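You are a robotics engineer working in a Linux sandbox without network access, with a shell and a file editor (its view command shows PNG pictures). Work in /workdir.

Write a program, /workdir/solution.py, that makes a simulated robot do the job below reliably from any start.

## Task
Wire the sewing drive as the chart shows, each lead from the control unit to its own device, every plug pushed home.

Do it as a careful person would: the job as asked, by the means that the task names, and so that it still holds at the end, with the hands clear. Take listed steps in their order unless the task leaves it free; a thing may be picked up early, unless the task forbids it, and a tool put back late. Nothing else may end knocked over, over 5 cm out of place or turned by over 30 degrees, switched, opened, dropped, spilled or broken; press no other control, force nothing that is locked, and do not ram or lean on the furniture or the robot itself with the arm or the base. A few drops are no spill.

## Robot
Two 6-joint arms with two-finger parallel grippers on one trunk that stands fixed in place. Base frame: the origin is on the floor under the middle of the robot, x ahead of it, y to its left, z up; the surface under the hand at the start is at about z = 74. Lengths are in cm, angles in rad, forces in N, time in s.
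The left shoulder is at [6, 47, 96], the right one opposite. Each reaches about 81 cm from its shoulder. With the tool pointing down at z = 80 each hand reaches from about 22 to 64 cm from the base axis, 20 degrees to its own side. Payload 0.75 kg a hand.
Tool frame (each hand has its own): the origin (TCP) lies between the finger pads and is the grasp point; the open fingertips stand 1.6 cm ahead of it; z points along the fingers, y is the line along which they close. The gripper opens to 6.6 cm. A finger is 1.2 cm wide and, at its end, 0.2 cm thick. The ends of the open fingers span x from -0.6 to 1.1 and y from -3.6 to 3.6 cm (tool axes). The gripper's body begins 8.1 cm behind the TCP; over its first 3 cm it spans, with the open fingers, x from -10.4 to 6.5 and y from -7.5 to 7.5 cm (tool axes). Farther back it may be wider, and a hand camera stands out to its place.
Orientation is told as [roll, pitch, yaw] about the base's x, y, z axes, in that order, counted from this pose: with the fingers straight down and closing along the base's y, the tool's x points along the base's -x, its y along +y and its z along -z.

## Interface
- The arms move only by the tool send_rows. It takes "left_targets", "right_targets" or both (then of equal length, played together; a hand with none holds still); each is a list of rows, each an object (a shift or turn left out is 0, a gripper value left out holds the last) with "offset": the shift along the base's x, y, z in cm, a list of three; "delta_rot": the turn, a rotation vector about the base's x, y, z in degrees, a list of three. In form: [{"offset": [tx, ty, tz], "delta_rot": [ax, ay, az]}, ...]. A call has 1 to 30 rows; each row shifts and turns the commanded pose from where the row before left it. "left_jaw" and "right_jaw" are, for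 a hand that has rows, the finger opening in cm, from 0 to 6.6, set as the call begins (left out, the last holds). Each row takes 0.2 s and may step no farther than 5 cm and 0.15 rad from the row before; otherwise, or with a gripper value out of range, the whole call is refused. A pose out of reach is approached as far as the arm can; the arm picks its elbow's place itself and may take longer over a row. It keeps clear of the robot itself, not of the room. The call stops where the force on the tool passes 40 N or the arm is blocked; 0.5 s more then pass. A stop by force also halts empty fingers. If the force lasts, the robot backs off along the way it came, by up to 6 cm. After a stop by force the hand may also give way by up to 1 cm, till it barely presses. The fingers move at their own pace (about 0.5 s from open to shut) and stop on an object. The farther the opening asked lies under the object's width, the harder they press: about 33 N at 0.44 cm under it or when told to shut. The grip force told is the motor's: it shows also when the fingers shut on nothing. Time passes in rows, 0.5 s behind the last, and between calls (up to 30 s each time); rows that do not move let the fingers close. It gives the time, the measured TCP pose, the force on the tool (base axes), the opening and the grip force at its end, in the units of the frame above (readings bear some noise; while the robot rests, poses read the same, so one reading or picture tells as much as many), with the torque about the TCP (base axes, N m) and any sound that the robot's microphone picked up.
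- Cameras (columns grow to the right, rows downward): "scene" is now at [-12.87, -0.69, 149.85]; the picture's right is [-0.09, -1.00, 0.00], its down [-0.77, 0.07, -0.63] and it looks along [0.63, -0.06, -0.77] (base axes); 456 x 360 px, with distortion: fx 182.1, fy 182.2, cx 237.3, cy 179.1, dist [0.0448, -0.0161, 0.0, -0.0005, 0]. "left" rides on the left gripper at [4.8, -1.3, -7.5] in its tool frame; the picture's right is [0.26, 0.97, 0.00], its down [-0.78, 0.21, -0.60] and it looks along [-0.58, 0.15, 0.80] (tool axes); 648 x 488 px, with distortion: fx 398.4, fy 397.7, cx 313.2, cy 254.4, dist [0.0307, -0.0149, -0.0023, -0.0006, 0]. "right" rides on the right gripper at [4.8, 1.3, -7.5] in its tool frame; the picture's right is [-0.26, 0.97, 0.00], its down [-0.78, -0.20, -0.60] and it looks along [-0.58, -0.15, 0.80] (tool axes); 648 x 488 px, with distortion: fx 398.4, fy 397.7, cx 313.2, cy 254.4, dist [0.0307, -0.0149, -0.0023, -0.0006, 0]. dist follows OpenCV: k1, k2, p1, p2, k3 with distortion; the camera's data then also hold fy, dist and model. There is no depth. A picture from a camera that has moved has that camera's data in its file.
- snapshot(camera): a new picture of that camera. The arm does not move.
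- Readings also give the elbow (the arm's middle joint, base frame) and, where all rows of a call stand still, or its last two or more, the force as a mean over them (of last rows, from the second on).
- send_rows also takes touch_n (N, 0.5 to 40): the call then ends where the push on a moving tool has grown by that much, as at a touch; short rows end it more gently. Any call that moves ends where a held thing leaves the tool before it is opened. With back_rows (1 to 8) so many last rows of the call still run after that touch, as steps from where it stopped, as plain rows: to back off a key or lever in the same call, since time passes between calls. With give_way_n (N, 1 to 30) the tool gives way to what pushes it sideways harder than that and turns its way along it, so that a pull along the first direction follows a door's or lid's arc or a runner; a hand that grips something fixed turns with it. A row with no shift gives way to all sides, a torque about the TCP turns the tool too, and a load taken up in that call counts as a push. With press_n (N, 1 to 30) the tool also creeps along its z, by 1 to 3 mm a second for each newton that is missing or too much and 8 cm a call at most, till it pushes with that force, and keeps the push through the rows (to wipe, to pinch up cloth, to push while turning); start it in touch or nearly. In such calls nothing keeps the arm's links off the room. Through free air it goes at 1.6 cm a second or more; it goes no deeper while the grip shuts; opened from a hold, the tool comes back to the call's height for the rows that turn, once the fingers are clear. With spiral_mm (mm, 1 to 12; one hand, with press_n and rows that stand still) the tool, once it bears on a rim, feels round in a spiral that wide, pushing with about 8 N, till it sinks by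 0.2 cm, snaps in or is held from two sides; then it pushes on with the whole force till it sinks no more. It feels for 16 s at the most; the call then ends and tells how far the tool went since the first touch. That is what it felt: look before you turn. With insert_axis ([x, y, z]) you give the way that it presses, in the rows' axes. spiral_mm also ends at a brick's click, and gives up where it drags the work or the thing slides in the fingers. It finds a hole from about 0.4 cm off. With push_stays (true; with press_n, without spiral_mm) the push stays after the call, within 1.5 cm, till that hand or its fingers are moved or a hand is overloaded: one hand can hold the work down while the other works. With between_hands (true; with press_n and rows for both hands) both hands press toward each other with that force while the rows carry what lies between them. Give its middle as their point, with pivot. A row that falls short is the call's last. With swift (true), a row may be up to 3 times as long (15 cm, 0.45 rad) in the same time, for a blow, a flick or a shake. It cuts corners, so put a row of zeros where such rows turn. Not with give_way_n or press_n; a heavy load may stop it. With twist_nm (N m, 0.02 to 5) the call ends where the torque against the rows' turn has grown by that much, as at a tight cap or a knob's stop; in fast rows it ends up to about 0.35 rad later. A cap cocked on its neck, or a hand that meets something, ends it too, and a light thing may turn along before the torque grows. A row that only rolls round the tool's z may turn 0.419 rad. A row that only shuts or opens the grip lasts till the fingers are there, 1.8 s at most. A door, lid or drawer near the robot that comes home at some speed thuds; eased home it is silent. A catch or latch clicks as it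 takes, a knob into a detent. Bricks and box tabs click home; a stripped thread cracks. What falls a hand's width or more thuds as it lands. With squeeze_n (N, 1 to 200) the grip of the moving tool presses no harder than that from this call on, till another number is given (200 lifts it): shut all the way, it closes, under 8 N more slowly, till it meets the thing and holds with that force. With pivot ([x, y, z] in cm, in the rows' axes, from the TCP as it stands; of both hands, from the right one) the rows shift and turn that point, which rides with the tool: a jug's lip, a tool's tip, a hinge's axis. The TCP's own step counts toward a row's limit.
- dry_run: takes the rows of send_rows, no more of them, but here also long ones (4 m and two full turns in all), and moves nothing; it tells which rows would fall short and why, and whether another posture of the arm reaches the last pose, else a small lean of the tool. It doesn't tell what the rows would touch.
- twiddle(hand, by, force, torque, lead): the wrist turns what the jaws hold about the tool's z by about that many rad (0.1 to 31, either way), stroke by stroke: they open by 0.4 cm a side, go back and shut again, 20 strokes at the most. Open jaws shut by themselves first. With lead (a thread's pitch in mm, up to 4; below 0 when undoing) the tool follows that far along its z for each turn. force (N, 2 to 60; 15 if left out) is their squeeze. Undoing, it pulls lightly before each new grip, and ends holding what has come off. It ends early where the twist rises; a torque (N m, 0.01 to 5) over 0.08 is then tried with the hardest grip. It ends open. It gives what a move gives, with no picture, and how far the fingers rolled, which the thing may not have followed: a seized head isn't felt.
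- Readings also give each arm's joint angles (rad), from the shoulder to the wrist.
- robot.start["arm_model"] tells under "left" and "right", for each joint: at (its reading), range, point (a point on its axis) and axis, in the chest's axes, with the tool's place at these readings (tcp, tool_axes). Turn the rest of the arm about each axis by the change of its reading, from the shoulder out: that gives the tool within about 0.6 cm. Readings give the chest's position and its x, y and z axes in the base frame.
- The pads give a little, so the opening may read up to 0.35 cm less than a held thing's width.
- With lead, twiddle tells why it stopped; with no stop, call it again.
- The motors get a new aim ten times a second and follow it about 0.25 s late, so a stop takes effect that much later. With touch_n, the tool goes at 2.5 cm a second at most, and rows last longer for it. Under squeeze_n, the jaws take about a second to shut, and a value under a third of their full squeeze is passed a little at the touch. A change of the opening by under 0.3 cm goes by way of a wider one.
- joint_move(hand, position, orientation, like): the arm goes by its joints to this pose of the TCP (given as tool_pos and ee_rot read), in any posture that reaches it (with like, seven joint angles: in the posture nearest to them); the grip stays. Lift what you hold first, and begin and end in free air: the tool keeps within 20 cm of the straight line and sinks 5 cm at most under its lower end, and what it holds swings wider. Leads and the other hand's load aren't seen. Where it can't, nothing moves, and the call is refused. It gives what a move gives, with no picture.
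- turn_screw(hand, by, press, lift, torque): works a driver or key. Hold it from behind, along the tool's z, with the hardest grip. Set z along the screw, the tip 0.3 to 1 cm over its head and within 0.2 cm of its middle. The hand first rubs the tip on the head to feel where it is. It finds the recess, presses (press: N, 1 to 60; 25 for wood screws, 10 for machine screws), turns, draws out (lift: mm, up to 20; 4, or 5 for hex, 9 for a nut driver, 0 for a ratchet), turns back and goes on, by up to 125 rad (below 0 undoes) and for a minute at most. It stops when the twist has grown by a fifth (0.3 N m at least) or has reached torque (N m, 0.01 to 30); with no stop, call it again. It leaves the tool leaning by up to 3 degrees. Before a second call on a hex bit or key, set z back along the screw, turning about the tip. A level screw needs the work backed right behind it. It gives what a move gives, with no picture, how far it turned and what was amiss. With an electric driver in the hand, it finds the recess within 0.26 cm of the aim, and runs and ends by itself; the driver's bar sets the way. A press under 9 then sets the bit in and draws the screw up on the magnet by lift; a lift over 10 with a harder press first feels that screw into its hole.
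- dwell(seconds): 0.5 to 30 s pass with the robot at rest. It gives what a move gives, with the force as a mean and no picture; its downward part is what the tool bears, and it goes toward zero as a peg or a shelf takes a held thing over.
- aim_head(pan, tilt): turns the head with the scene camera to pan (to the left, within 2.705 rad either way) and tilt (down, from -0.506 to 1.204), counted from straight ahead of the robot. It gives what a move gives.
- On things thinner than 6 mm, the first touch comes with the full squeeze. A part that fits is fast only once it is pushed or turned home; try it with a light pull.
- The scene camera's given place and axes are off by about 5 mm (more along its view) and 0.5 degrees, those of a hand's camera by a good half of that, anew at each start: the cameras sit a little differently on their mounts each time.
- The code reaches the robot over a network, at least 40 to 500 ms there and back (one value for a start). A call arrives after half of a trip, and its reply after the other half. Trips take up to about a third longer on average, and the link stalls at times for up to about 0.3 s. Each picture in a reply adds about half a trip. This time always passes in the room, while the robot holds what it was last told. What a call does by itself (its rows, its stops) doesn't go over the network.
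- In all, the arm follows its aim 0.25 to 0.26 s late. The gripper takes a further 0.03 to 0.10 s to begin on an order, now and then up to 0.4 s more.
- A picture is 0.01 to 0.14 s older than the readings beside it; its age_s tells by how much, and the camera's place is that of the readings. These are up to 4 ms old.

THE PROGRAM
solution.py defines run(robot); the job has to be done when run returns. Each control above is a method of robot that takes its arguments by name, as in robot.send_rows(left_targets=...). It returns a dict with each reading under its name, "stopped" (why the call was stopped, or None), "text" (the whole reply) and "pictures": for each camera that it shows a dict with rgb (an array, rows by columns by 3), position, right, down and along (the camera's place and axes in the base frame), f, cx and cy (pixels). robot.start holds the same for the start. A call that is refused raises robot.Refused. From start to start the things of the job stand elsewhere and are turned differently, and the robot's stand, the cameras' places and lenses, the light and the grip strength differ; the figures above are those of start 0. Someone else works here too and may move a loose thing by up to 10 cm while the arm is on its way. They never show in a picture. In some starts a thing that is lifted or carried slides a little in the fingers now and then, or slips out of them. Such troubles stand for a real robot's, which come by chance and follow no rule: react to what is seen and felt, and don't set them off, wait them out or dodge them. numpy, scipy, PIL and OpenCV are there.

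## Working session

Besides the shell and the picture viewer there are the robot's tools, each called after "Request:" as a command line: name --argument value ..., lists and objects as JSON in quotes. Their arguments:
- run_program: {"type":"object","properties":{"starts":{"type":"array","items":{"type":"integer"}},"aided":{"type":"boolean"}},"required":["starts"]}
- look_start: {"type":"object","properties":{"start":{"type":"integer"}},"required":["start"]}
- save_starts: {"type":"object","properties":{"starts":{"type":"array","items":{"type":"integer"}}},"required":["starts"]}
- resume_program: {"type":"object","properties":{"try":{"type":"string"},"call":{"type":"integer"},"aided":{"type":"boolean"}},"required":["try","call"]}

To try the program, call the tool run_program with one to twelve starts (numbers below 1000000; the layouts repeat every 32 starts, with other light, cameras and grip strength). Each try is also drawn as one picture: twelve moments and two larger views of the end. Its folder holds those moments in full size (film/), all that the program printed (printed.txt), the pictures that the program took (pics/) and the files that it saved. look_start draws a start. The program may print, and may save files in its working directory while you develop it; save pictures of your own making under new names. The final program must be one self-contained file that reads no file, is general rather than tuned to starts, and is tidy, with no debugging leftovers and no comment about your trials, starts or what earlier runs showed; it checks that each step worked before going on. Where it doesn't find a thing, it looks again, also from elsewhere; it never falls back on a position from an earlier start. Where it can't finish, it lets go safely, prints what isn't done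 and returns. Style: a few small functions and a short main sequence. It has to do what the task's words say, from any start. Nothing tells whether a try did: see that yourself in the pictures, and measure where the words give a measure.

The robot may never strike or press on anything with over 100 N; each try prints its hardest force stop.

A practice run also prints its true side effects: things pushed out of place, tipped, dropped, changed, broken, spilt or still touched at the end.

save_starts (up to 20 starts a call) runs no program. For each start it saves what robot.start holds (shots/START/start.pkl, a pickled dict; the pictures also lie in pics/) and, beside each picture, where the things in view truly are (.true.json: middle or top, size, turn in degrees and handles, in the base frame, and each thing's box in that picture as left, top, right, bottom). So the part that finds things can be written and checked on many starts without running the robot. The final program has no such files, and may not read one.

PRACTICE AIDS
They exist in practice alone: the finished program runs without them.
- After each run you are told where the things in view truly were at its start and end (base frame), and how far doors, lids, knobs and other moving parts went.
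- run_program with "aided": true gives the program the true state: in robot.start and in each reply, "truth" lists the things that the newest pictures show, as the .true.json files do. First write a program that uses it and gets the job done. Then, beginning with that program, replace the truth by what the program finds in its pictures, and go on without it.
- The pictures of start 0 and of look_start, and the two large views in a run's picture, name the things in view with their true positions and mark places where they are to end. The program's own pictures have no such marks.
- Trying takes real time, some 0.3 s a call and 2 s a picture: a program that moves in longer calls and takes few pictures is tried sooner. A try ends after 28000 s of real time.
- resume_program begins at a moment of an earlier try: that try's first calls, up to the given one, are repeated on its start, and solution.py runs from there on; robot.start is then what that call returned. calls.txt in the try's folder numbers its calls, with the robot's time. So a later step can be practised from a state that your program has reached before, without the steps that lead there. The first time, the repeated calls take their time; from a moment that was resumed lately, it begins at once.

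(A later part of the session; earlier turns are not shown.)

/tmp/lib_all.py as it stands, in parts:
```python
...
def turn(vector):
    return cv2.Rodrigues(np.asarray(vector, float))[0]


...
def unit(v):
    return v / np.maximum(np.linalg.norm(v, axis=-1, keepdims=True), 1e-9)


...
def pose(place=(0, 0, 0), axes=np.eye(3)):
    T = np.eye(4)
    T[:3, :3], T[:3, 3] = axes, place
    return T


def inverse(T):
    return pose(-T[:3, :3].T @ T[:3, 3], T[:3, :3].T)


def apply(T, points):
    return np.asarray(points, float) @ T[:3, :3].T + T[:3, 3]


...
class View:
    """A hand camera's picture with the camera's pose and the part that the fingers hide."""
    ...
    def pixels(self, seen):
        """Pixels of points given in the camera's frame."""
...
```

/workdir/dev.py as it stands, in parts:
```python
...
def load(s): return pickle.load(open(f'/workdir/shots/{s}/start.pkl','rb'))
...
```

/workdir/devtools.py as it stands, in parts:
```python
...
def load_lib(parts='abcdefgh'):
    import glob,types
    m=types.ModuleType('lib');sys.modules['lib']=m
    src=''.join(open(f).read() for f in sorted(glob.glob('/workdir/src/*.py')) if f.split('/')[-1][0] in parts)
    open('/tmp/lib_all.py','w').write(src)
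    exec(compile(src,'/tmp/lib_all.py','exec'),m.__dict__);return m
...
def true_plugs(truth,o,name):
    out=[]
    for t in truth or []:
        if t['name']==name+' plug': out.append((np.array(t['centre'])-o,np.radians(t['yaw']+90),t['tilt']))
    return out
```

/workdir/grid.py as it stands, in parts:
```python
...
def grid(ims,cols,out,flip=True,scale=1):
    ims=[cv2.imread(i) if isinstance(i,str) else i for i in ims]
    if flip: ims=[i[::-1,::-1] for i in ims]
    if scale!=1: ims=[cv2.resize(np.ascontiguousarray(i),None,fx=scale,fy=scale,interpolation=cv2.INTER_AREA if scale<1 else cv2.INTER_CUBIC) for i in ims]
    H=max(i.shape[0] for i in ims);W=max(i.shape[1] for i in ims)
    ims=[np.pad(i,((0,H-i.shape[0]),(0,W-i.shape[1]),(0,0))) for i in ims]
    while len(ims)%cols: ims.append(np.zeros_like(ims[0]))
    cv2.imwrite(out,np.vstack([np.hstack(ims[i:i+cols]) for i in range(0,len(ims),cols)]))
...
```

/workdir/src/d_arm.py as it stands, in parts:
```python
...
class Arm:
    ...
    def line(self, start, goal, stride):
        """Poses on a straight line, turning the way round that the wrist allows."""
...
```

```bash
cd /workdir; cat src/c_view.py src/d_arm.py; cat devtools.py; cat solution.py; cat grid.py dev.py
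```

```text
# ---------------------------------------------------------------- pictures

class View:
    """A hand camera's picture with the camera's pose and the part that the fingers hide."""

    def __init__(self, picture, camera, mount, opening, margin=4):
        self.rgb, self.camera = picture["rgb"], camera
        self.f = picture["f"]
        self.focal = np.array([self.f, picture.get("fy", self.f)])
        self.centre = np.array([picture["cx"], picture["cy"]])
        self.dist = picture.get("dist", np.zeros(5))
        self.hidden = np.zeros(self.rgb.shape[:2], np.float32)
        for side in (1, -1):
            for part in FINGER:
                self.hide(apply(inverse(mount), (part + opening / 2 * Y) * [1, side, 1]), margin)
        grey = cv2.cvtColor(self.rgb, cv2.COLOR_RGB2GRAY).astype(np.float32)
        sharp, level = cv2.GaussianBlur(grey, (0, 0), 0.9), cv2.GaussianBlur(grey, (0, 0), 2.5) + 25
        self.slopes = np.dstack([cv2.Sobel(sharp, -1, 1, 0) / 8, cv2.Sobel(sharp, -1, 0, 1) / 8, level])

    def pixels(self, seen):
        """Pixels of points given in the camera's frame."""
        flat = np.clip(seen[..., :2] / np.maximum(seen[..., 2:], 0.3), -1.6, 1.6)
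        x, y = flat[..., 0], flat[..., 1]
        k1, k2, p1, p2, k3 = self.dist
        r2 = np.minimum(x * x + y * y, 1.5)
        grow = 1 + r2 * (k1 + r2 * (k2 + r2 * k3))
        bent = np.stack([x * grow + 2 * p1 * x * y + p2 * (r2 + 2 * x * x),
                         y * grow + p1 * (r2 + 2 * y * y) + 2 * p2 * x * y], -1)
        return bent * self.focal + self.centre

    def hide(self, corners, margin):
        """Marks as hidden the convex body with these corners (camera frame)."""
        points = np.concatenate([(s * corners[:, None] + (1 - s) * corners).reshape(-1, 3) for s in (0, 0.2, 0.5)])
        points = points[(points[:, 2] > 0.8) & (np.abs(points[:, :2]).max(1) < 1.6 * points[:, 2])]
        if len(points):
            hull = cv2.convexHull(self.pixels(points).round().astype(np.int32))
            cv2.fillConvexPoly(self.hidden, hull, 1)
            cv2.polylines(self.hidden, [hull], True, 1, 2 * margin)

    @staticmethod
    def sample(image, pixels, outside=0):
        grid = pixels.astype(np.float32).reshape(len(pixels), -1, 2)
        values = cv2.remap(image, grid, None, cv2.INTER_LINEAR, borderValue=(outside,) * 4)
        return values.reshape(pixels.shape[:-1] + image.shape[2:])

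    def shows(self, seen):
        return (seen[..., 2] > 2) & (self.sample(self.hidden, self.pixels(seen), 1) < 0.01)

    def edges_in_picture(self, edges, camera):
        """Each edge point in the camera's frame, its pixel, and the picture's normal there."""
        axes = camera[:3, :3]
        seen = apply(inverse(camera), edges[:, :3])
        at = self.pixels(seen)
        normal = unit(self.pixels(seen + 0.02 * edges[:, 3:6] @ axes) - at)[:, ::-1] * [1, -1]
        side = ((self.pixels(seen + 0.02 * edges[:, 6:9] @ axes) - at) * normal).sum(1)
        return seen, at, normal * np.sign(side)[:, None]


def fit_edges(view, camera, edges_from, slopes, expected, stiffness, gates):
    """Moves the camera's pose till a model's edges lie on the picture's.

    slopes holds the x and y slopes of an image and the level that they are measured against.
    The pose is drawn toward the expected one. Returns the pose, the information that the
    picture gives on it, and how well each edge point was matched.
    """
    for gate in gates:
        edges = edges_from(camera)
        if len(edges) < 8:
            return camera, np.zeros((6, 6)), np.zeros(1)
        seen, at, normal = view.edges_in_picture(edges, camera)
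        offsets = np.arange(-2 * gate - 2, 2 * gate + 2.1, 0.5)
        probes = at[:, None] + offsets[:, None] * normal[:, None]
        gx, gy, level = np.moveaxis(view.sample(slopes, probes), -1, 0)
        across, along = gx * normal[:, :1] + gy * normal[:, 1:], gx * normal[:, 1:] - gy * normal[:, :1]
        strength = np.sqrt(np.clip((across / (level + 1e-3) - 0.006) / 0.04, 0, 1))
        strength *= (np.abs(along) < 0.5 * across) & (view.sample(view.hidden, probes, 1) < 0.5)
        strength = strength[:, 1:-1] * (across[:, 1:-1] >= across[:, :-2]) * (across[:, 1:-1] > across[:, 2:])
        i, j = np.arange(len(at)), (strength * np.exp(-0.5 * (offsets[1:-1] / gate) ** 2)).argmax(1)
        before, top, after = across[i, j], across[i, j + 1], across[i, j + 2]
        off = offsets[j + 1] + 0.25 * np.clip((after - before) / np.maximum(2 * top - before - after, 1e-6), -1, 1)

        axes, depth = camera[:3, :3], seen[:, 2:]
        pull = view.f / depth * np.c_[normal, -(normal * seen[:, :2] / depth).sum(1)] @ axes.T
        J = np.c_[-pull, np.cross(pull, seen @ axes.T)]
        slack = np.hypot(0.4, edges[:, 9] * view.f / depth[:, 0])
        step, astray = np.zeros(6), gap(camera, expected)
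        for _ in range(4):
            trust = strength[i, j] / (1 + ((off - J @ step) / np.maximum(gate / 2, slack)) ** 2) ** 2
            weight = trust / (2 * np.maximum(slack, gate / 3)) ** 2
            information = J.T @ (J * weight[:, None])
            step = np.linalg.solve(information + stiffness, J.T @ (weight * off) - stiffness @ astray)
        camera = nudged(camera, step)
    return camera, information, strength[i, j] * np.exp(-0.5 * ((off - J @ step) / (slack + 0.3)) ** 2)


def behind_boxes(points, eye):
    ray = eye - points + 1e-9
    hidden = np.zeros(points.shape[:-1], bool)
    for b in BOXES:
        near = (np.array([0, b.y - b.half_width - 0.3, 0]) - points) / ray
        far = (np.array([BOX_DEPTH + 0.5, b.y + b.half_width + 0.3, b.height + 0.4]) - points) / ray
        hidden |= np.minimum(near, far).max(-1) < np.maximum(near, far).min(-1)
    return hidden & (points[..., 0] > 1)


def bench_in_view(view, camera):
    edges = BENCH_EDGES[view.shows(apply(inverse(camera), BENCH_EDGES[:, :3]))]
    return edges[~behind_boxes(edges[:, :3], camera[:3, 3])]


def search_bench(view, cameras, reach):
    """Tries these camera poses, each swung by up to reach pixels; returns the best matches."""
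    gx, gy, level = np.moveaxis(view.slopes, -1, 0)
    strength = np.sqrt(np.clip((np.hypot(gx, gy) / level - 0.008) / 0.05, 0, 1)) * (1 - view.hidden)
    direction, k, layers = np.arctan2(gy, gx), reach // 4, []
    for angle in np.arange(16) * np.pi / 8:
        layer = cv2.dilate(strength * (np.cos(direction - angle) > 0.93), np.ones((5, 5), np.uint8))
        layer = cv2.GaussianBlur(layer, (0, 0), 2)[::4, ::4]
        layers.append(np.pad(layer - cv2.blur(layer, (15, 15)), k + 1))
    windows = np.lib.stride_tricks.sliding_window_view(np.array(layers), (2 * k + 1, 2 * k + 1), axis=(1, 2))
    found = []
    for camera in cameras:
        edges = BENCH_EDGES[~behind_boxes(BENCH_EDGES[:, :3], camera[:3, 3])]
        seen, at, normal = view.edges_in_picture(edges, camera)
        inside = (seen[:, 2] > 2) & (at > 0).all(1) & (at < np.array(view.hidden.shape[::-1]) - 4).all(1)
        if inside.sum() < 20:
            continue
        layer = np.round(np.arctan2(normal[inside, 1], normal[inside, 0]) * 8 / np.pi).astype(int) % 16
        column, row = np.round(at[inside] / 4).astype(int).T + 1
        score = windows[layer, row, column].sum(0)
        middle = np.median(at[inside], axis=0) - view.centre
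        swing = 4 * (np.array(np.unravel_index(score.argmax(), score.shape))[::-1] - k)
        rays = unit(np.array([[*(middle + swing), view.f], [*middle, view.f]]))
        found.append((score.max(), camera @ pose(axes=turn(np.cross(*rays)))))
    return [camera for _, camera in sorted(found, key=lambda f: -f[0])[:5]]


def locate_camera(view, spread):
    """The camera's true pose from the drive and chart in its picture, or None.

    spread is the covariance of the pose that the view was given.
    """
    shift, swing = np.sqrt(np.diag(spread)[:3]), np.sqrt(np.diag(spread)[3:].max())
    starts = [view.camera]
    if shift.max() > 0.15 or swing > 0.008:
        steps = [np.arange(-round(s / 2), round(s / 2) + 1) * 4.0 for s in shift[:2]]
        rolls = np.arange(-round(swing * 40), round(swing * 40) + 1) * 0.06
        depths = (-1, 0, 1) if 0.4 < shift.max() < 3 else (0,)
        trials = [shifted(view.camera, (x, y, 0)) @ pose(d * Z, turn(roll * Z))
                  for x in steps[0] for y in steps[1] for d in depths for roll in rolls]
        starts += search_bench(view, trials, int(np.clip(1500 * swing + 40 * shift.max(), 24, 96)))
    stiffness = np.linalg.inv(4 * spread + np.diag([0.1] * 3 + [0.004] * 3) ** 2)
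    fits = [fit_edges(view, start, lambda c: bench_in_view(view, c), view.slopes, view.camera, stiffness,
                      (8, 6, 4, 3, 2, 1.5, 1.2, 1.2)) for start in starts]
    camera, information, match = max(fits, key=lambda fit: fit[2].sum())
    enough = 150 if shift.max() > 3 else 30
    return (camera, information) if match.sum() > enough and match.mean() > 0.5 else None


# ---------------------------------------------------------------- arms

ALONG_FOREARM = np.array([[0, 0, -1], [0, 1, 0], [1, 0, 0]], float)   # wrist axes in the tool frame
# Expected errors: the six joints' zeros, the arm's base on the bench, the camera on the hand.
ERROR_SIZES = np.array([0.03, 0.01, 0.01, 0.06, 0.04, 0.06] + [3, 8, 0.4, 0.008, 0.008, 0.03]
                       + [0.25, 0.25, 0.45, 0.005, 0.005, 0.005])
# How far each joint's command has to swing before a joint that turns back moves again.
DEAD_BANDS = np.array([0.004, 0.024, 0.014, 0.005, 0.008, 0.005])
BENCH_GUESS = np.array([50.0, -2.0, 74.0])   # in the robot's frame; only aims the first look
OPEN = 6.6


def camera_of(picture):
    axes = np.array([picture["right"], picture["down"], picture["along"]], float).T
    return pose(picture["position"], Rotation.from_matrix(axes).as_matrix())


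class Arm:
    """One arm, calibrated against the bench from its own pictures as it works.

    Its joints are: waist, rise of the upper arm, bend of the elbow and the wrist's roll, bend and twist.
    """

    def __init__(self, robot, name):
        self.robot, self.name, self.side = robot, name, 1 if name == "left" else -1
        model = robot.start["arm_model"][name]
        shoulder, elbow, wrist = np.array(model["point"])[[1, 3, 5]]
        self.shoulder = shoulder + robot.start["chest position"]
        self.upper, self.fore, self.hand = np.linalg.norm([elbow - shoulder, wrist - elbow, model["tcp"] - wrist], axis=1)
        self.read(robot.start)
        self.command = self.forward(self.q)
        self.plain_mount = inverse(self.command) @ camera_of(robot.start["pictures"][name])
        self.bench_guess = BENCH_GUESS.copy()
        self.errors, self.spread = np.zeros(18), np.diag(ERROR_SIZES ** 2)
        self.sightings = []
        self.slack_middle = np.zeros(6)
        self.load = None

    def forward(self, q, with_axes=False):
        """The tool's pose in the robot's frame as the robot itself reckons it."""
        waist = turn(q[0] * Z)
        elbow = self.shoulder + self.upper * (waist @ turn(-q[1] * Y))[:, 0]
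        forearm = waist @ turn((q[2] - q[1]) * Y)
        wrist = elbow + self.fore * forearm[:, 0]
        rolled = forearm @ turn(q[3] * X)
        hand = rolled @ turn(q[4] * Y) @ turn(q[5] * X)
        T = pose(wrist + self.hand * hand[:, 0], hand @ ALONG_FOREARM.T)
        if not with_axes:
            return T
        return (T, np.array([self.shoulder, self.shoulder, elbow, wrist, wrist, wrist]),
                np.array([Z, -waist[:, 1], waist[:, 1], forearm[:, 0], rolled[:, 1], hand[:, 0]]))

    def backward(self, T):
        w = T[:3, 3] - self.hand * T[:3, 2] - self.shoulder
        bend = np.arccos(np.clip((w @ w - self.upper ** 2 - self.fore ** 2) / (2 * self.upper * self.fore), -1, 1))
        rise = np.arctan2(w[2], np.hypot(*w[:2])) + np.arctan2(self.fore * np.sin(bend), self.upper + self.fore * np.cos(bend))
        waist = np.arctan2(w[1], w[0])
        W = (turn(waist * Z) @ turn((bend - rise) * Y)).T @ T[:3, :3] @ ALONG_FOREARM
        return np.array([waist, rise, bend, np.arctan2(W[1, 0], -W[2, 0]),
                         np.arccos(np.clip(W[0, 0], -1, 1)), np.arctan2(W[0, 1], W[0, 2])])

    def base(self):
        """The robot's frame in the bench frame, as this arm's pictures have it."""
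        return nudged(pose(self.shoulder - self.bench_guess), self.errors[6:12]) @ pose(-self.shoulder)

    def mount(self):
        return self.plain_mount @ nudged(np.eye(4), self.errors[12:])

    def tool(self, q=None):
        return self.base() @ self.forward((self.q if q is None else q) + self.errors[:6])

    def joints_for(self, T):
        q = self.backward(inverse(self.base()) @ T) - self.errors[:6]
        q[5] = wrap(q[5])
        return q

    def room(self, T):
        """How far, in rad, the joints stay from their limits at this pose."""
        q = self.joints_for(T)
        return min(q[1] - 0.16, q[2] - 0.3, 2.7 - q[2], 2.0 - abs(q[3]), q[4] - 0.2, 2.18 - q[4], 3.03 - abs(q[5]))

    def camera_model(self, q):
        """The camera's pose at these joints, and how each of the errors moves it."""
        base = self.base()
        T, points, axes = self.forward(q + self.errors[:6], True)
        camera = base @ T @ self.mount()
        points, axes = apply(base, points), axes @ base[:3, :3].T
        J = np.zeros((6, 18))
        J[:, :6] = np.c_[np.cross(axes, camera[:3, 3] - points), axes].T
        J[:, 6:12] = np.eye(6)
        J[:3, 9:12] = np.cross(np.eye(3), camera[:3, 3] - points[0]).T
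        J[:3, 12:15] = J[3:, 15:] = camera[:3, :3]
        return camera, J

    def calibrate(self):
        """Fits the errors to all sightings of the bench; those near the present posture count most."""
        for round_ in range(4):
            A, b = np.diag(ERROR_SIZES ** -2.0), -self.errors / ERROR_SIZES ** 2
            for q, seen, information in self.sightings:
                camera, J = self.camera_model(q)
                far = min(np.linalg.norm((q - self.q) * [2, 2, 1, 0.5, 0.5, 0.5]), 1.5)
                noise = np.diag([0.015 + 0.04 * far] * 3 + [0.001 + 0.001 * far] * 3) ** 2
                W, miss = np.linalg.solve(np.eye(6) + information @ noise, information), gap(seen, camera)
                if round_ > 1:
                    W = W / (1 + miss @ W @ miss / 12)
                A, b = A + J.T @ W @ J, b + J.T @ W @ miss
            self.errors = self.errors + np.linalg.solve(A, b)
        self.spread = np.linalg.inv(A)

    def read(self, reply):
        axes = Rotation.from_euler("xyz", reply[self.name + "_ee_rot"]).as_matrix() @ DOWN
        self.q = self.backward(pose(reply[self.name + "_tool_pos"], axes))
        self.opening = reply[self.name + "_width"]
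        self.force = np.array(reply[self.name + "_wrist_force"], float)
        self.reply = reply

    def look(self, learn=True):
        """Takes a picture; what it shows of the bench improves the calibration."""
        picture = self.robot.snapshot(camera=self.name)["pictures"][self.name]
        self.q = self.backward(camera_of(picture) @ inverse(self.plain_mount))
        camera, J = self.camera_model(self.q)
        view = View(picture, camera, self.mount(), self.opening, 4 if len(self.sightings) > 4 else 10)
        sighting = locate_camera(view, J @ self.spread @ J.T) if learn else None
        if sighting:
            self.sightings.append((self.q, *sighting))
            self.calibrate()
            view.camera = self.camera_model(self.q)[0]
        view.located = sighting is not None
        return view

    def send(self, commands, **options):
        """Plays these commanded poses as rows; returns why the robot stopped short, if it did."""
        for first in range(0, len(commands), 30):
            rows = []
            for T in commands[first:first + 30]:
                step, self.command = gap(T, self.command), T
                rows.append({"offset": step[:3].tolist(), "delta_rot": np.degrees(step[3:]).tolist()})
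            self.read(self.robot.send_rows(**{self.name + "_targets": rows}, **options))
            stopped = self.reply["stopped"] or ("out of reach" in self.reply["text"] and "out of reach")
            if stopped:
                self.command, self.slack_middle = self.forward(self.q), np.zeros(6)
                return stopped
        return None

    def grip(self, opening, **options):
        self.send([self.command] * 3, **{self.name + "_jaw": float(opening)}, **options)

    def line(self, start, goal, stride):
        """Poses on a straight line, turning the way round that the wrist allows."""
        yaw = wrap(heading(goal) - heading(start))
        lean = turn_of(turn(-yaw * Z) @ goal[:3, :3] @ start[:3, :3].T)
        shift = goal[:3, 3] - start[:3, 3]
        for way in (yaw, yaw - np.copysign(2 * np.pi, yaw)):
            count = int(max(np.linalg.norm(shift) / stride, (abs(way) + np.linalg.norm(lean)) / 0.04 / stride)) + 1
            poses = [pose(start[:3, 3] + s * shift, turn(s * way * Z) @ turn(s * lean) @ start[:3, :3])
                     for s in np.arange(count + 1) / count]
            if np.abs(np.diff([self.joints_for(T)[5] for T in poses])).max() < np.pi:
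                break
        return poses[1:]

    def move(self, *goals, stride=2.5, **options):
        """Moves the tool through these poses, leading each joint by its friction."""
        path = [self.tool()]
        for goal in goals:
            path += self.line(path[-1], goal, stride)
        commands, q = [self.command], self.q
        lead = wrap(self.backward(self.command) - q)
        for T in path[1:]:
            wanted = self.joints_for(T)
            way = np.sign(wanted - q) * (np.abs(wanted - q) > 0.0004)
            lead = np.where(way, self.slack_middle + way * DEAD_BANDS / 2, lead)
            command, q = self.forward(wanted + lead), wanted
            step = gap(command, commands[-1])
            parts = int(max(np.linalg.norm(step[:3]) / 4.8, np.linalg.norm(step[3:]) / 0.145)) + 1
            commands += [nudged(commands[-1], step * (k + 1) / parts) for k in range(parts)]
        before = self.q
        stopped = self.send(commands[1:], **options)
        if not stopped:
            lead = wrap(self.backward(self.command) - self.q)
            moved = (way != 0) & ((len(path) > 3) | (way * (self.q - before) > 0.0005))
            held = np.clip(self.slack_middle, lead - DEAD_BANDS / 2, lead + DEAD_BANDS / 2)
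            short = np.where(way * (q - self.q) > 0.0005, lead - way * DEAD_BANDS / 2 + way * 0.001, held)
            self.slack_middle = np.where(moved, lead - way * DEAD_BANDS / 2, short)
        return stopped

    def go(self, *goals, **options):
        stopped = self.move(*goals, **options)
        if stopped:
            raise Trouble(f"the {self.name} arm was stopped: {stopped}")

    def settle(self, goal, within=0.05, tries=4):
        for _ in range(tries):
            miss = gap(goal, self.tool())
            if np.linalg.norm(miss[:3]) < within and np.linalg.norm(miss[3:]) < within / 6:
                break
            self.go(goal)


import sys,pickle,numpy as np,cv2,time
np.set_printoptions(precision=2,suppress=True,linewidth=220)
def load_lib(parts='abcdefgh'):
    import glob,types
    m=types.ModuleType('lib');sys.modules['lib']=m
    src=''.join(open(f).read() for f in sorted(glob.glob('/workdir/src/*.py')) if f.split('/')[-1][0] in parts)
    open('/tmp/lib_all.py','w').write(src)
    exec(compile(src,'/tmp/lib_all.py','exec'),m.__dict__);return m
class Spy:
    """records calls and the newest truth"""
    def __init__(s,robot,n=0): s.r=robot;s.start=robot.start;s.Refused=robot.Refused;s.n=n;s.truth=robot.start.get('truth');s.pic=None
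    def __getattr__(s,k):
        if k.startswith('__'): raise AttributeError(k)
        def f(**a):
            s.n+=1;r=getattr(s.r,k)(**a)
            if r.get('truth'): s.truth=r['truth']
            if r.get('pictures'): s.pic=list(r['pictures'].values())[0]
            return r
        return f
    def __reduce__(s): return (int,(s.n,))
_out=None
def log(*a):
    global _out
    if _out is None: _out=open('out.txt','w')
    print(*a,file=_out,flush=True)
def true_plugs(truth,o,name):
    out=[]
    for t in truth or []:
        if t['name']==name+' plug': out.append((np.array(t['centre'])-o,np.radians(t['yaw']+90),t['tilt']))
    return out
import sys; sys.path.insert(0,'/workdir')
from devtools import *
L=load_lib(); globals().update({k:v for k,v in L.__dict__.items() if not k.startswith('__')})
rad=np.radians
def park(a): a.go(tool_pose((-22,a.side*44,24)),stride=4)
def run(robot):
    robot=Spy(robot);arms=[Arm(robot,n) for n in('left','right')];shots=[];o=np.array([53,3,74.]);T0=robot.truth
    for a in arms: park(a)
    def look(a,tag=''):
        c0=a.camera_model(a.q)[0];t=time.time();v=a.look()
        log(robot.n,a.name,tag,v.located,'room %.2f'%a.room(a.tool()),'jump',gap(v.camera,c0)*[1,1,1,57,57,57])
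        shots.append(dict(name=a.name,pic=robot.pic,camera=v.camera,mount=a.mount(),tool=a.tool(),opening=a.opening,truth=robot.truth,tag=tag,q=a.q));return v
    for a in arms:
        s=a.side
        for x,y,z,yaw,pitch,roll in [(-23,12,17,-28,8,0),(-24,12,24,0,-10,0),(-12,10,9,-25,20,0),(-16,14,14,40,10,10),(-10,30,9,0,5,-10),(-16,38,16,-55,0,0),(-22,38,24,0,-15,0)]:
            a.go(tool_pose((x,s*y,z),rad(s*yaw),rad(pitch),rad(s*roll)),stride=3.5);look(a)
        park(a)
    pickle.dump((arms,robot.n),open('state.pkl','wb'))
    for name,a in (('blue',arms[0]),('white',arms[0]),('green',arms[0]),('red',arms[1]),('yellow',arms[1])):
        p,yaw,_=sorted(true_plugs(T0,o,name),key=lambda t:t[0][0])[0]
        for dyaw,pitch,h,back in ((None,-30,6,0),(None,10,3.5,3),(0,0,4,0)):
            y=(yaw+np.pi/2 if np.cos(yaw+np.pi/2)>0 else yaw-np.pi/2) if dyaw is None else (yaw if np.sin(yaw)*a.side<0 else yaw+np.pi)
            T=tool_pose(p*[1,1,0]+h*Z-back*np.array([np.cos(y),np.sin(y),0]),y,rad(pitch))
            if a.room(T)<0: log('skip',name,pitch);continue
            a.go(shifted(a.tool(),(10-a.tool()[2,3])*Z),shifted(T,6*Z),T,stride=3.5);look(a,name)
        if name in('green','yellow'): a.go(shifted(a.tool(),12*Z));park(a)
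    pickle.dump(shots,open('shots.pkl','wb'))
import cv2,sys,numpy as np
def grid(ims,cols,out,flip=True,scale=1):
    ims=[cv2.imread(i) if isinstance(i,str) else i for i in ims]
    if flip: ims=[i[::-1,::-1] for i in ims]
    if scale!=1: ims=[cv2.resize(np.ascontiguousarray(i),None,fx=scale,fy=scale,interpolation=cv2.INTER_AREA if scale<1 else cv2.INTER_CUBIC) for i in ims]
    H=max(i.shape[0] for i in ims);W=max(i.shape[1] for i in ims)
    ims=[np.pad(i,((0,H-i.shape[0]),(0,W-i.shape[1]),(0,0))) for i in ims]
    while len(ims)%cols: ims.append(np.zeros_like(ims[0]))
    cv2.imwrite(out,np.vstack([np.hstack(ims[i:i+cols]) for i in range(0,len(ims),cols)]))
if __name__=='__main__':
    grid(sys.argv[4:],int(sys.argv[2]),sys.argv[1],scale=float(sys.argv[3]))
import pickle,cv2,numpy as np,json,glob
from scipy.spatial.transform import Rotation as Rot
def load(s): return pickle.load(open(f'/workdir/shots/{s}/start.pkl','rb'))
def things(s):
    T={}
    for c in ['scene','left','right']:
        for t in json.load(open(f'/workdir/shots/{s}/pics/000_{c}.true.json'))['things']:
            T[(t['name'],tuple(t['centre']))]=t
    return list(T.values())
def camRT(p): 
    R=np.array([p['right'],p['down'],p['along']]).T
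    u,_,vt=np.linalg.svd(R)
    return u@vt,np.array(p['position'],float)
def proj(p,R,t,X):
    c=(X-t)@R
    x=c[...,0]/c[...,2];y=c[...,1]/c[...,2]
    k1,k2,p1,p2,k3=p.get('dist',np.zeros(5)); r2=x*x+y*y
    g=1+r2*(k1+r2*(k2+r2*k3))
    return np.stack([p['f']*(x*g+2*p1*x*y+p2*(r2+2*x*x))+p['cx'],p.get('fy',p['f'])*(y*g+p1*(r2+2*y*y)+2*p2*x*y)+p['cy']],-1)
def warp(p,R,t,X):
    uv=proj(p,R,t,X).astype(np.float32)
    return cv2.remap(p['rgb'],uv[...,0],uv[...,1],cv2.INTER_CUBIC)
```

```bash
cd /workdir; cat runs/007_start2/out.txt; python3 - <<'E'
from devtools import *
L=load_lib()
from grid import grid
S=pickle.load(open('runs/007_start2/shots.pkl','rb'))
print(len(S),[ (i,s['tag']) for i,s in enumerate(S)])
grid([s['pic']['rgb'][...,::-1] for s in S[:14]],4,'v/a.png',scale=0.7)
grid([s['pic']['rgb'][...,::-1] for s in S[14:]],4,'v/b.png',scale=0.7)
import json
for t in S[1]['truth']: print(t)
E
```

```text
4 left  True room 0.79 jump [-2.78 -4.36  0.94 -2.55  4.89  4.52]
6 left  True room 0.74 jump [-0.05 -0.05  0.19 -0.54  0.37 -0.03]
8 left  True room 0.39 jump [-0.01 -0.01 -0.06  0.03  0.06  0.06]
10 left  True room 0.72 jump [-0.08 -0.12  0.07 -0.01 -0.13  0.21]
12 left  True room 0.50 jump [-0.05 -0.09 -0.03 -0.31  0.18 -0.06]
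14 left  True room 0.77 jump [ 0.    0.03  0.03 -0.09  0.08  0.03]
16 left  True room 0.70 jump [-0.02  0.01  0.04 -0.06 -0.06  0.15]
19 right  True room 0.75 jump [-2.62 -4.48 -0.9  -1.1  -3.71  3.14]
21 right  True room 0.62 jump [-0.21 -0.08  0.05  0.21 -0.01  0.16]
23 right  True room 0.52 jump [ 0.    0.01 -0.02  0.14 -0.15  0.13]
25 right  True room 0.60 jump [ 0.09  0.02  0.01  0.14 -0.14 -0.1 ]
27 right  True room 0.53 jump [ 0.05 -0.03  0.   -0.05 -0.06 -0.  ]
29 right  True room 0.86 jump [ 0.02 -0.06  0.01 -0.01 -0.01  0.06]
31 right  True room 0.65 jump [-0.01 -0.02  0.04  0.04  0.02 -0.01]
34 left blue False room 0.34 jump [-0.    0.    0.   -0.12 -0.02  0.13]
36 left blue True room 0.59 jump [ 0.   -0.04 -0.05 -0.03 -0.    0.04]
38 left blue True room 0.50 jump [-0.05  0.03 -0.12 -0.02  0.1   0.08]
40 left white False room 0.49 jump [-0.01 -0.03 -0.05 -0.08  0.11 -0.04]
42 left white True room 0.57 jump [ 0.03 -0.02 -0.09  0.04 -0.12  0.  ]
44 left white False room 0.60 jump [-0.02  0.03 -0.02  0.01 -0.04  0.07]
46 left green False room 0.75 jump [-0.05  0.01 -0.04  0.01  0.02  0.13]
skip green 10
48 left green False room 0.30 jump [-0.    0.05 -0.02  0.08  0.03  0.09]
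skip red -30
52 right red True room 0.51 jump [-0.01 -0.01 -0.02  0.07 -0.05 -0.08]
54 right red False room 0.33 jump [ 0.01 -0.03 -0.14 -0.18  0.04 -0.04]
56 right yellow False room 0.56 jump [ 0.01  0.   -0.03  0.03 -0.12 -0.12]
58 right yellow True room 0.28 jump [-0.01  0.01 -0.07 -0.08 -0.07  0.08]
60 right yellow False room 0.57 jump [ 0.    0.   -0.02 -0.05 -0.07  0.05]
27 [(0, ''), (1, ''), (2, ''), (3, ''), (4, ''), (5, ''), (6, ''), (7, ''), (8, ''), (9, ''), (10, ''), (11, ''), (12, ''), (13, ''), (14, 'blue'), (15, 'blue'), (16, 'blue'), (17, 'white'), (18, 'white'), (19, 'white'), (20, 'green'), (21, 'green'), (22, 'red'), (23, 'red'), (24, 'yellow'), (25, 'yellow'), (26, 'yellow')]
{'name': 'yellow lead', 'centre': [45.7, -22.1, 74.3], 'corners': [[42.9, -32.4, 74.7], [46.7, -32.7, 74.7], [48.2, -13.4, 74.2], [44.9, -13.2, 74.2]], 'top_z': 74.7}
{'name': 'yellow plug', 'centre': [42.6, -35.7, 74.7], 'size': [1.5, 1.5, 7.0], 'yaw': 175.0, 'tilt': 90, 'foot_top_z': [74.0, 75.5]}
{'name': 'yellow plug', 'centre': [46.4, -36.0, 74.7], 'size': [1.5, 1.5, 7.0], 'yaw': 175.0, 'tilt': 90, 'foot_top_z': [74.0, 75.5]}
{'name': 'red lead', 'centre': [45.3, -17.8, 74.5], 'corners': [[42.7, -8.2, 74.7], [43.7, -26.8, 74.6], [47.3, -26.1, 74.6], [46.2, -6.7, 74.7]], 'top_z': 74.7}
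{'name': 'red plug', 'centre': [41.8, -6.1, 74.7], 'size': [2.0, 1.4, 4.9], 'yaw': 23.0, 'tilt': 90, 'foot_top_z': [74.0, 75.4]}
{'name': 'red plug', 'centre': [45.3, -4.6, 74.7], 'size': [2.0, 1.4, 4.9], 'yaw': 23.0, 'tilt': 90, 'foot_top_z': [74.0, 75.4]}
{'name': 'blue lead', 'centre': [40.3, 29.5, 74.3], 'corners': [[35.1, 37.1, 74.2], [42.6, 19.0, 74.7], [46.1, 20.4, 74.7], [38.1, 38.5, 74.2]], 'top_z': 74.7}
{'name': 'blue plug', 'centre': [43.5, 16.7, 74.7], 'size': [2.0, 1.4, 5.3], 'yaw': -158.0, 'tilt': 90, 'foot_top_z': [74.0, 75.4]}
{'name': 'blue plug', 'centre': [47.0, 18.2, 74.7], 'size': [2.0, 1.4, 5.3], 'yaw': -158.0, 'tilt': 90, 'foot_top_z': [74.0, 75.4]}
{'name': 'green lead', 'centre': [27.8, 29.7, 74.3], 'corners': [[23.5, 21.7, 74.2], [26.6, 20.8, 74.2], [33.0, 39.1, 74.7], [29.3, 40.3, 74.7]], 'top_z': 74.7}
{'name': 'green plug', 'centre': [30.4, 43.4, 74.7], 'size': [1.5, 1.5, 7.0], 'yaw': -18.0, 'tilt': 90, 'foot_top_z': [74.0, 75.5]}
{'name': 'green plug', 'centre': [34.0, 42.2, 74.7], 'size': [1.5, 1.5, 7.0], 'yaw': -18.0, 'tilt': 90, 'foot_top_z': [74.0, 75.5]}
{'name': 'white lead', 'centre': [35.7, -2.1, 74.3], 'corners': [[31.6, 7.7, 74.7], [36.1, -11.2, 74.2], [39.3, -10.3, 74.2], [35.3, 8.6, 74.7]], 'top_z': 74.7}
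{'name': 'white plug', 'centre': [31.1, 10.0, 74.7], 'size': [1.5, 1.5, 5.0], 'yaw': 13.0, 'tilt': 90, 'foot_top_z': [74.0, 75.5]}
{'name': 'white plug', 'centre': [34.8, 10.8, 74.7], 'size': [1.5, 1.5, 5.0], 'yaw': 13.0, 'tilt': 90, 'foot_top_z': [74.0, 75.5]}
```

View /workdir/v/a.png

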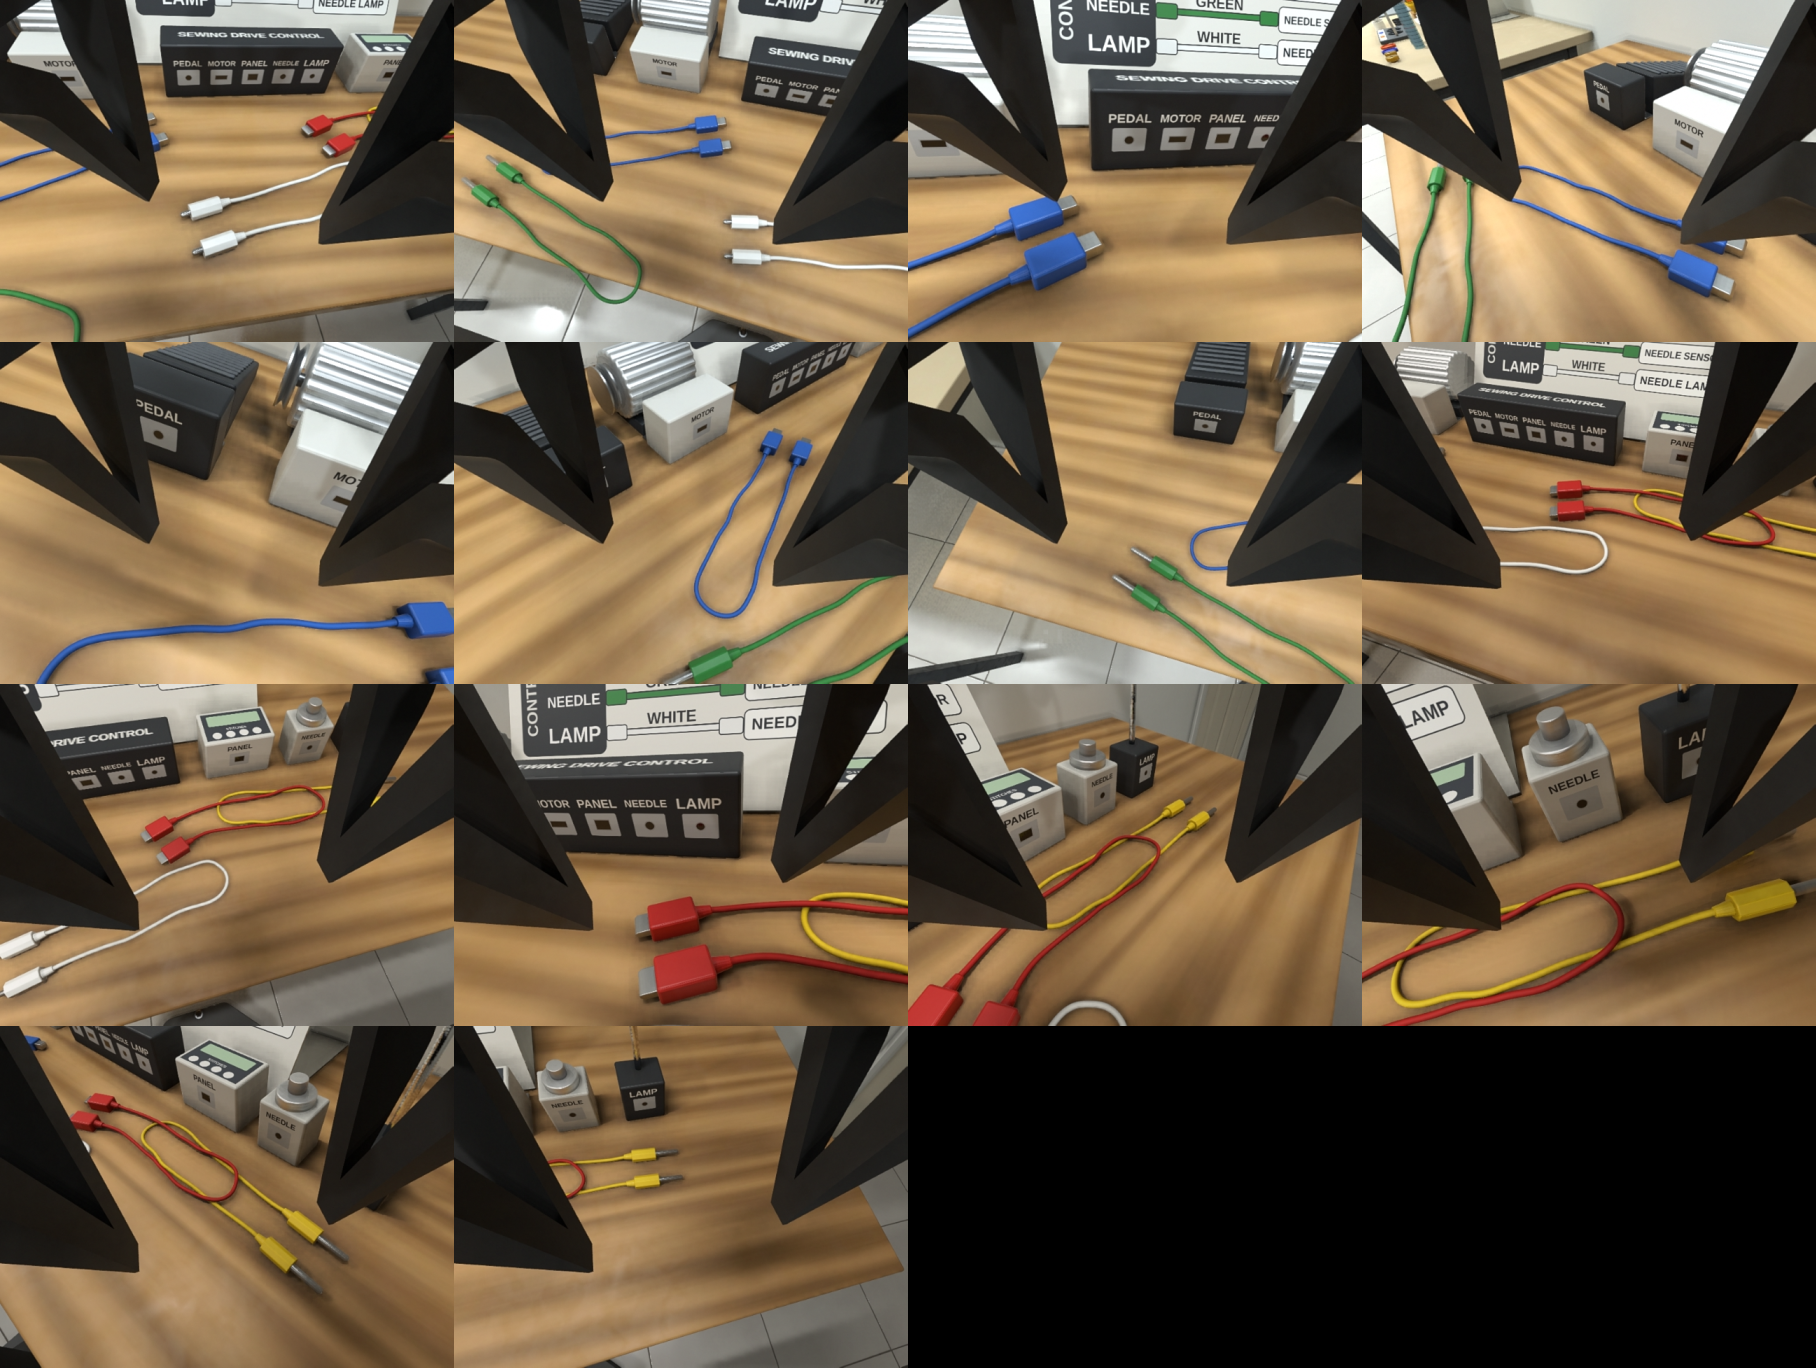

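View /workdir/v/b.png

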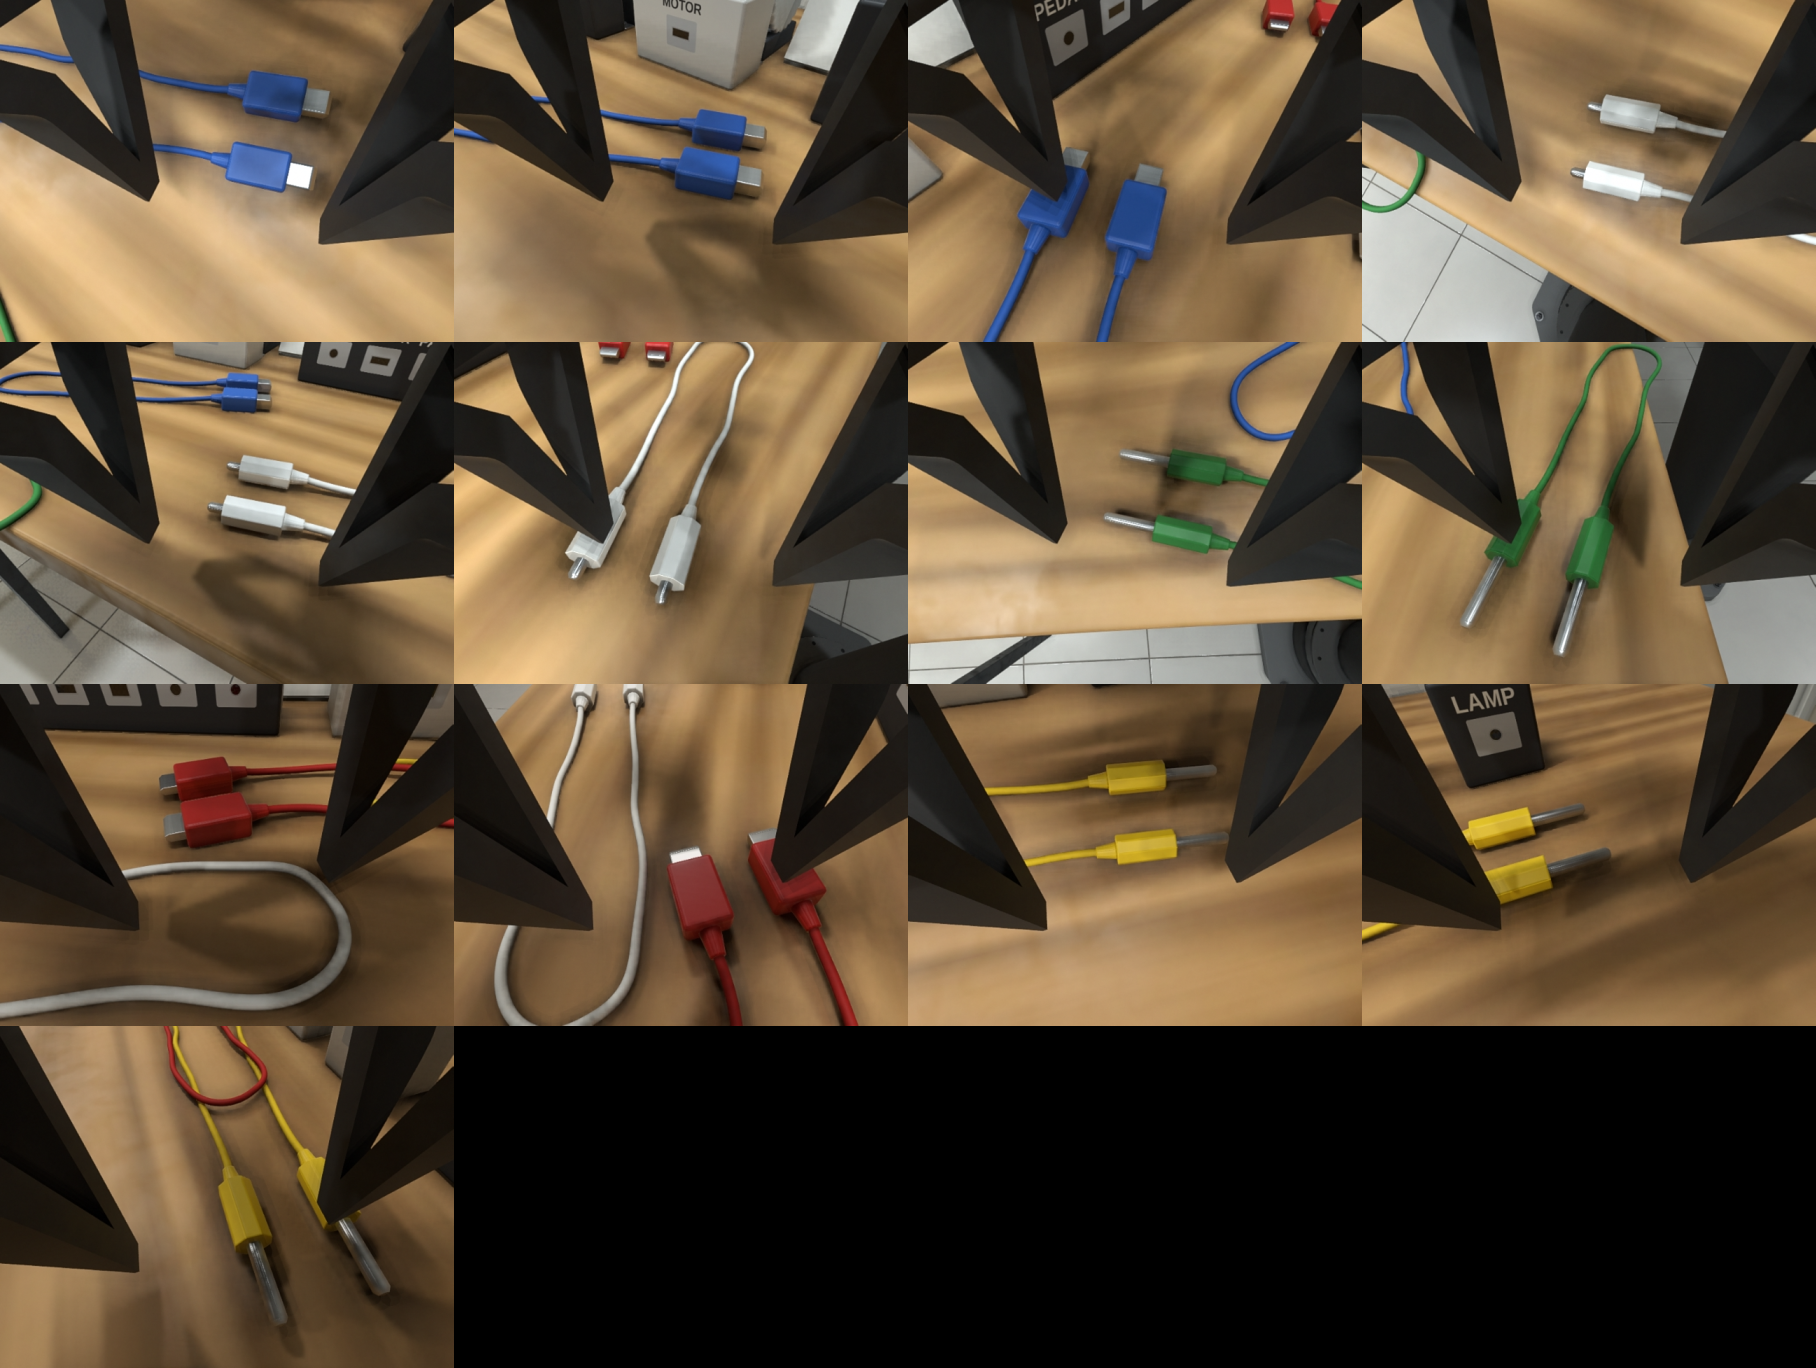

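```bash
cd /workdir; cat > t7.py <<'E'
from devtools import *
L=load_lib(); globals().update({k:v for k,v in L.__dict__.items() if not k.startswith('__')})
from grid import grid
S=pickle.load(open('runs/007_start2/shots.pkl','rb'))
o=np.array([53,3,74.])
ims=[]
for i,name,k in [(14,'blue',0),(16,'blue',0),(17,'white',0),(19,'white',0),(20,'green',1),(21,'green',0),(22,'red',0),(23,'red',0),(24,'yellow',1),(26,'yellow',0)]:
    s=S[i];v=View(s['pic'],s['camera'],s['mount'],s['opening'])
    p,yaw,_=sorted(true_plugs(s['truth'],o,name),key=lambda t:t[0][0])[k]
    P=pose(p*[1,1,0]+(0.7 if name in('blue','red') else .75)*Z,turn(yaw*Z))
    sc=80
    xs=np.arange(-5*sc,5*sc)/sc; ys=-np.arange(-1.8*sc,1.8*sc)/sc
    G=np.stack([*np.meshgrid(xs,ys),np.zeros((len(ys),len(xs)))],-1)
    im=cv2.remap(v.rgb,v.pixels(apply(inverse(v.camera)@P,G)).astype(np.float32),None,cv2.INTER_CUBIC)[...,::-1].copy()
    for x in np.arange(-5,5,.5): cv2.line(im,(int((x+5)*sc),0),(int((x+5)*sc),25 if x%1 else 50),(255,255,255),1)
    for x in np.arange(-5,5,.5):
        for y in np.arange(-1.5,1.6,.5): cv2.circle(im,(int((x+5)*sc),int((1.8-y)*sc)),1,(255,0,255),-1)
    cv2.putText(im,str(np.round(unit(apply(inverse(P),v.camera[:3,3])),2)),(5,280),0,.5,(0,0,0),1)
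    ims.append(im)
grid(ims,2,'v/a.png',flip=False)
E
python3 t7.py
```

```text
(no output)
```

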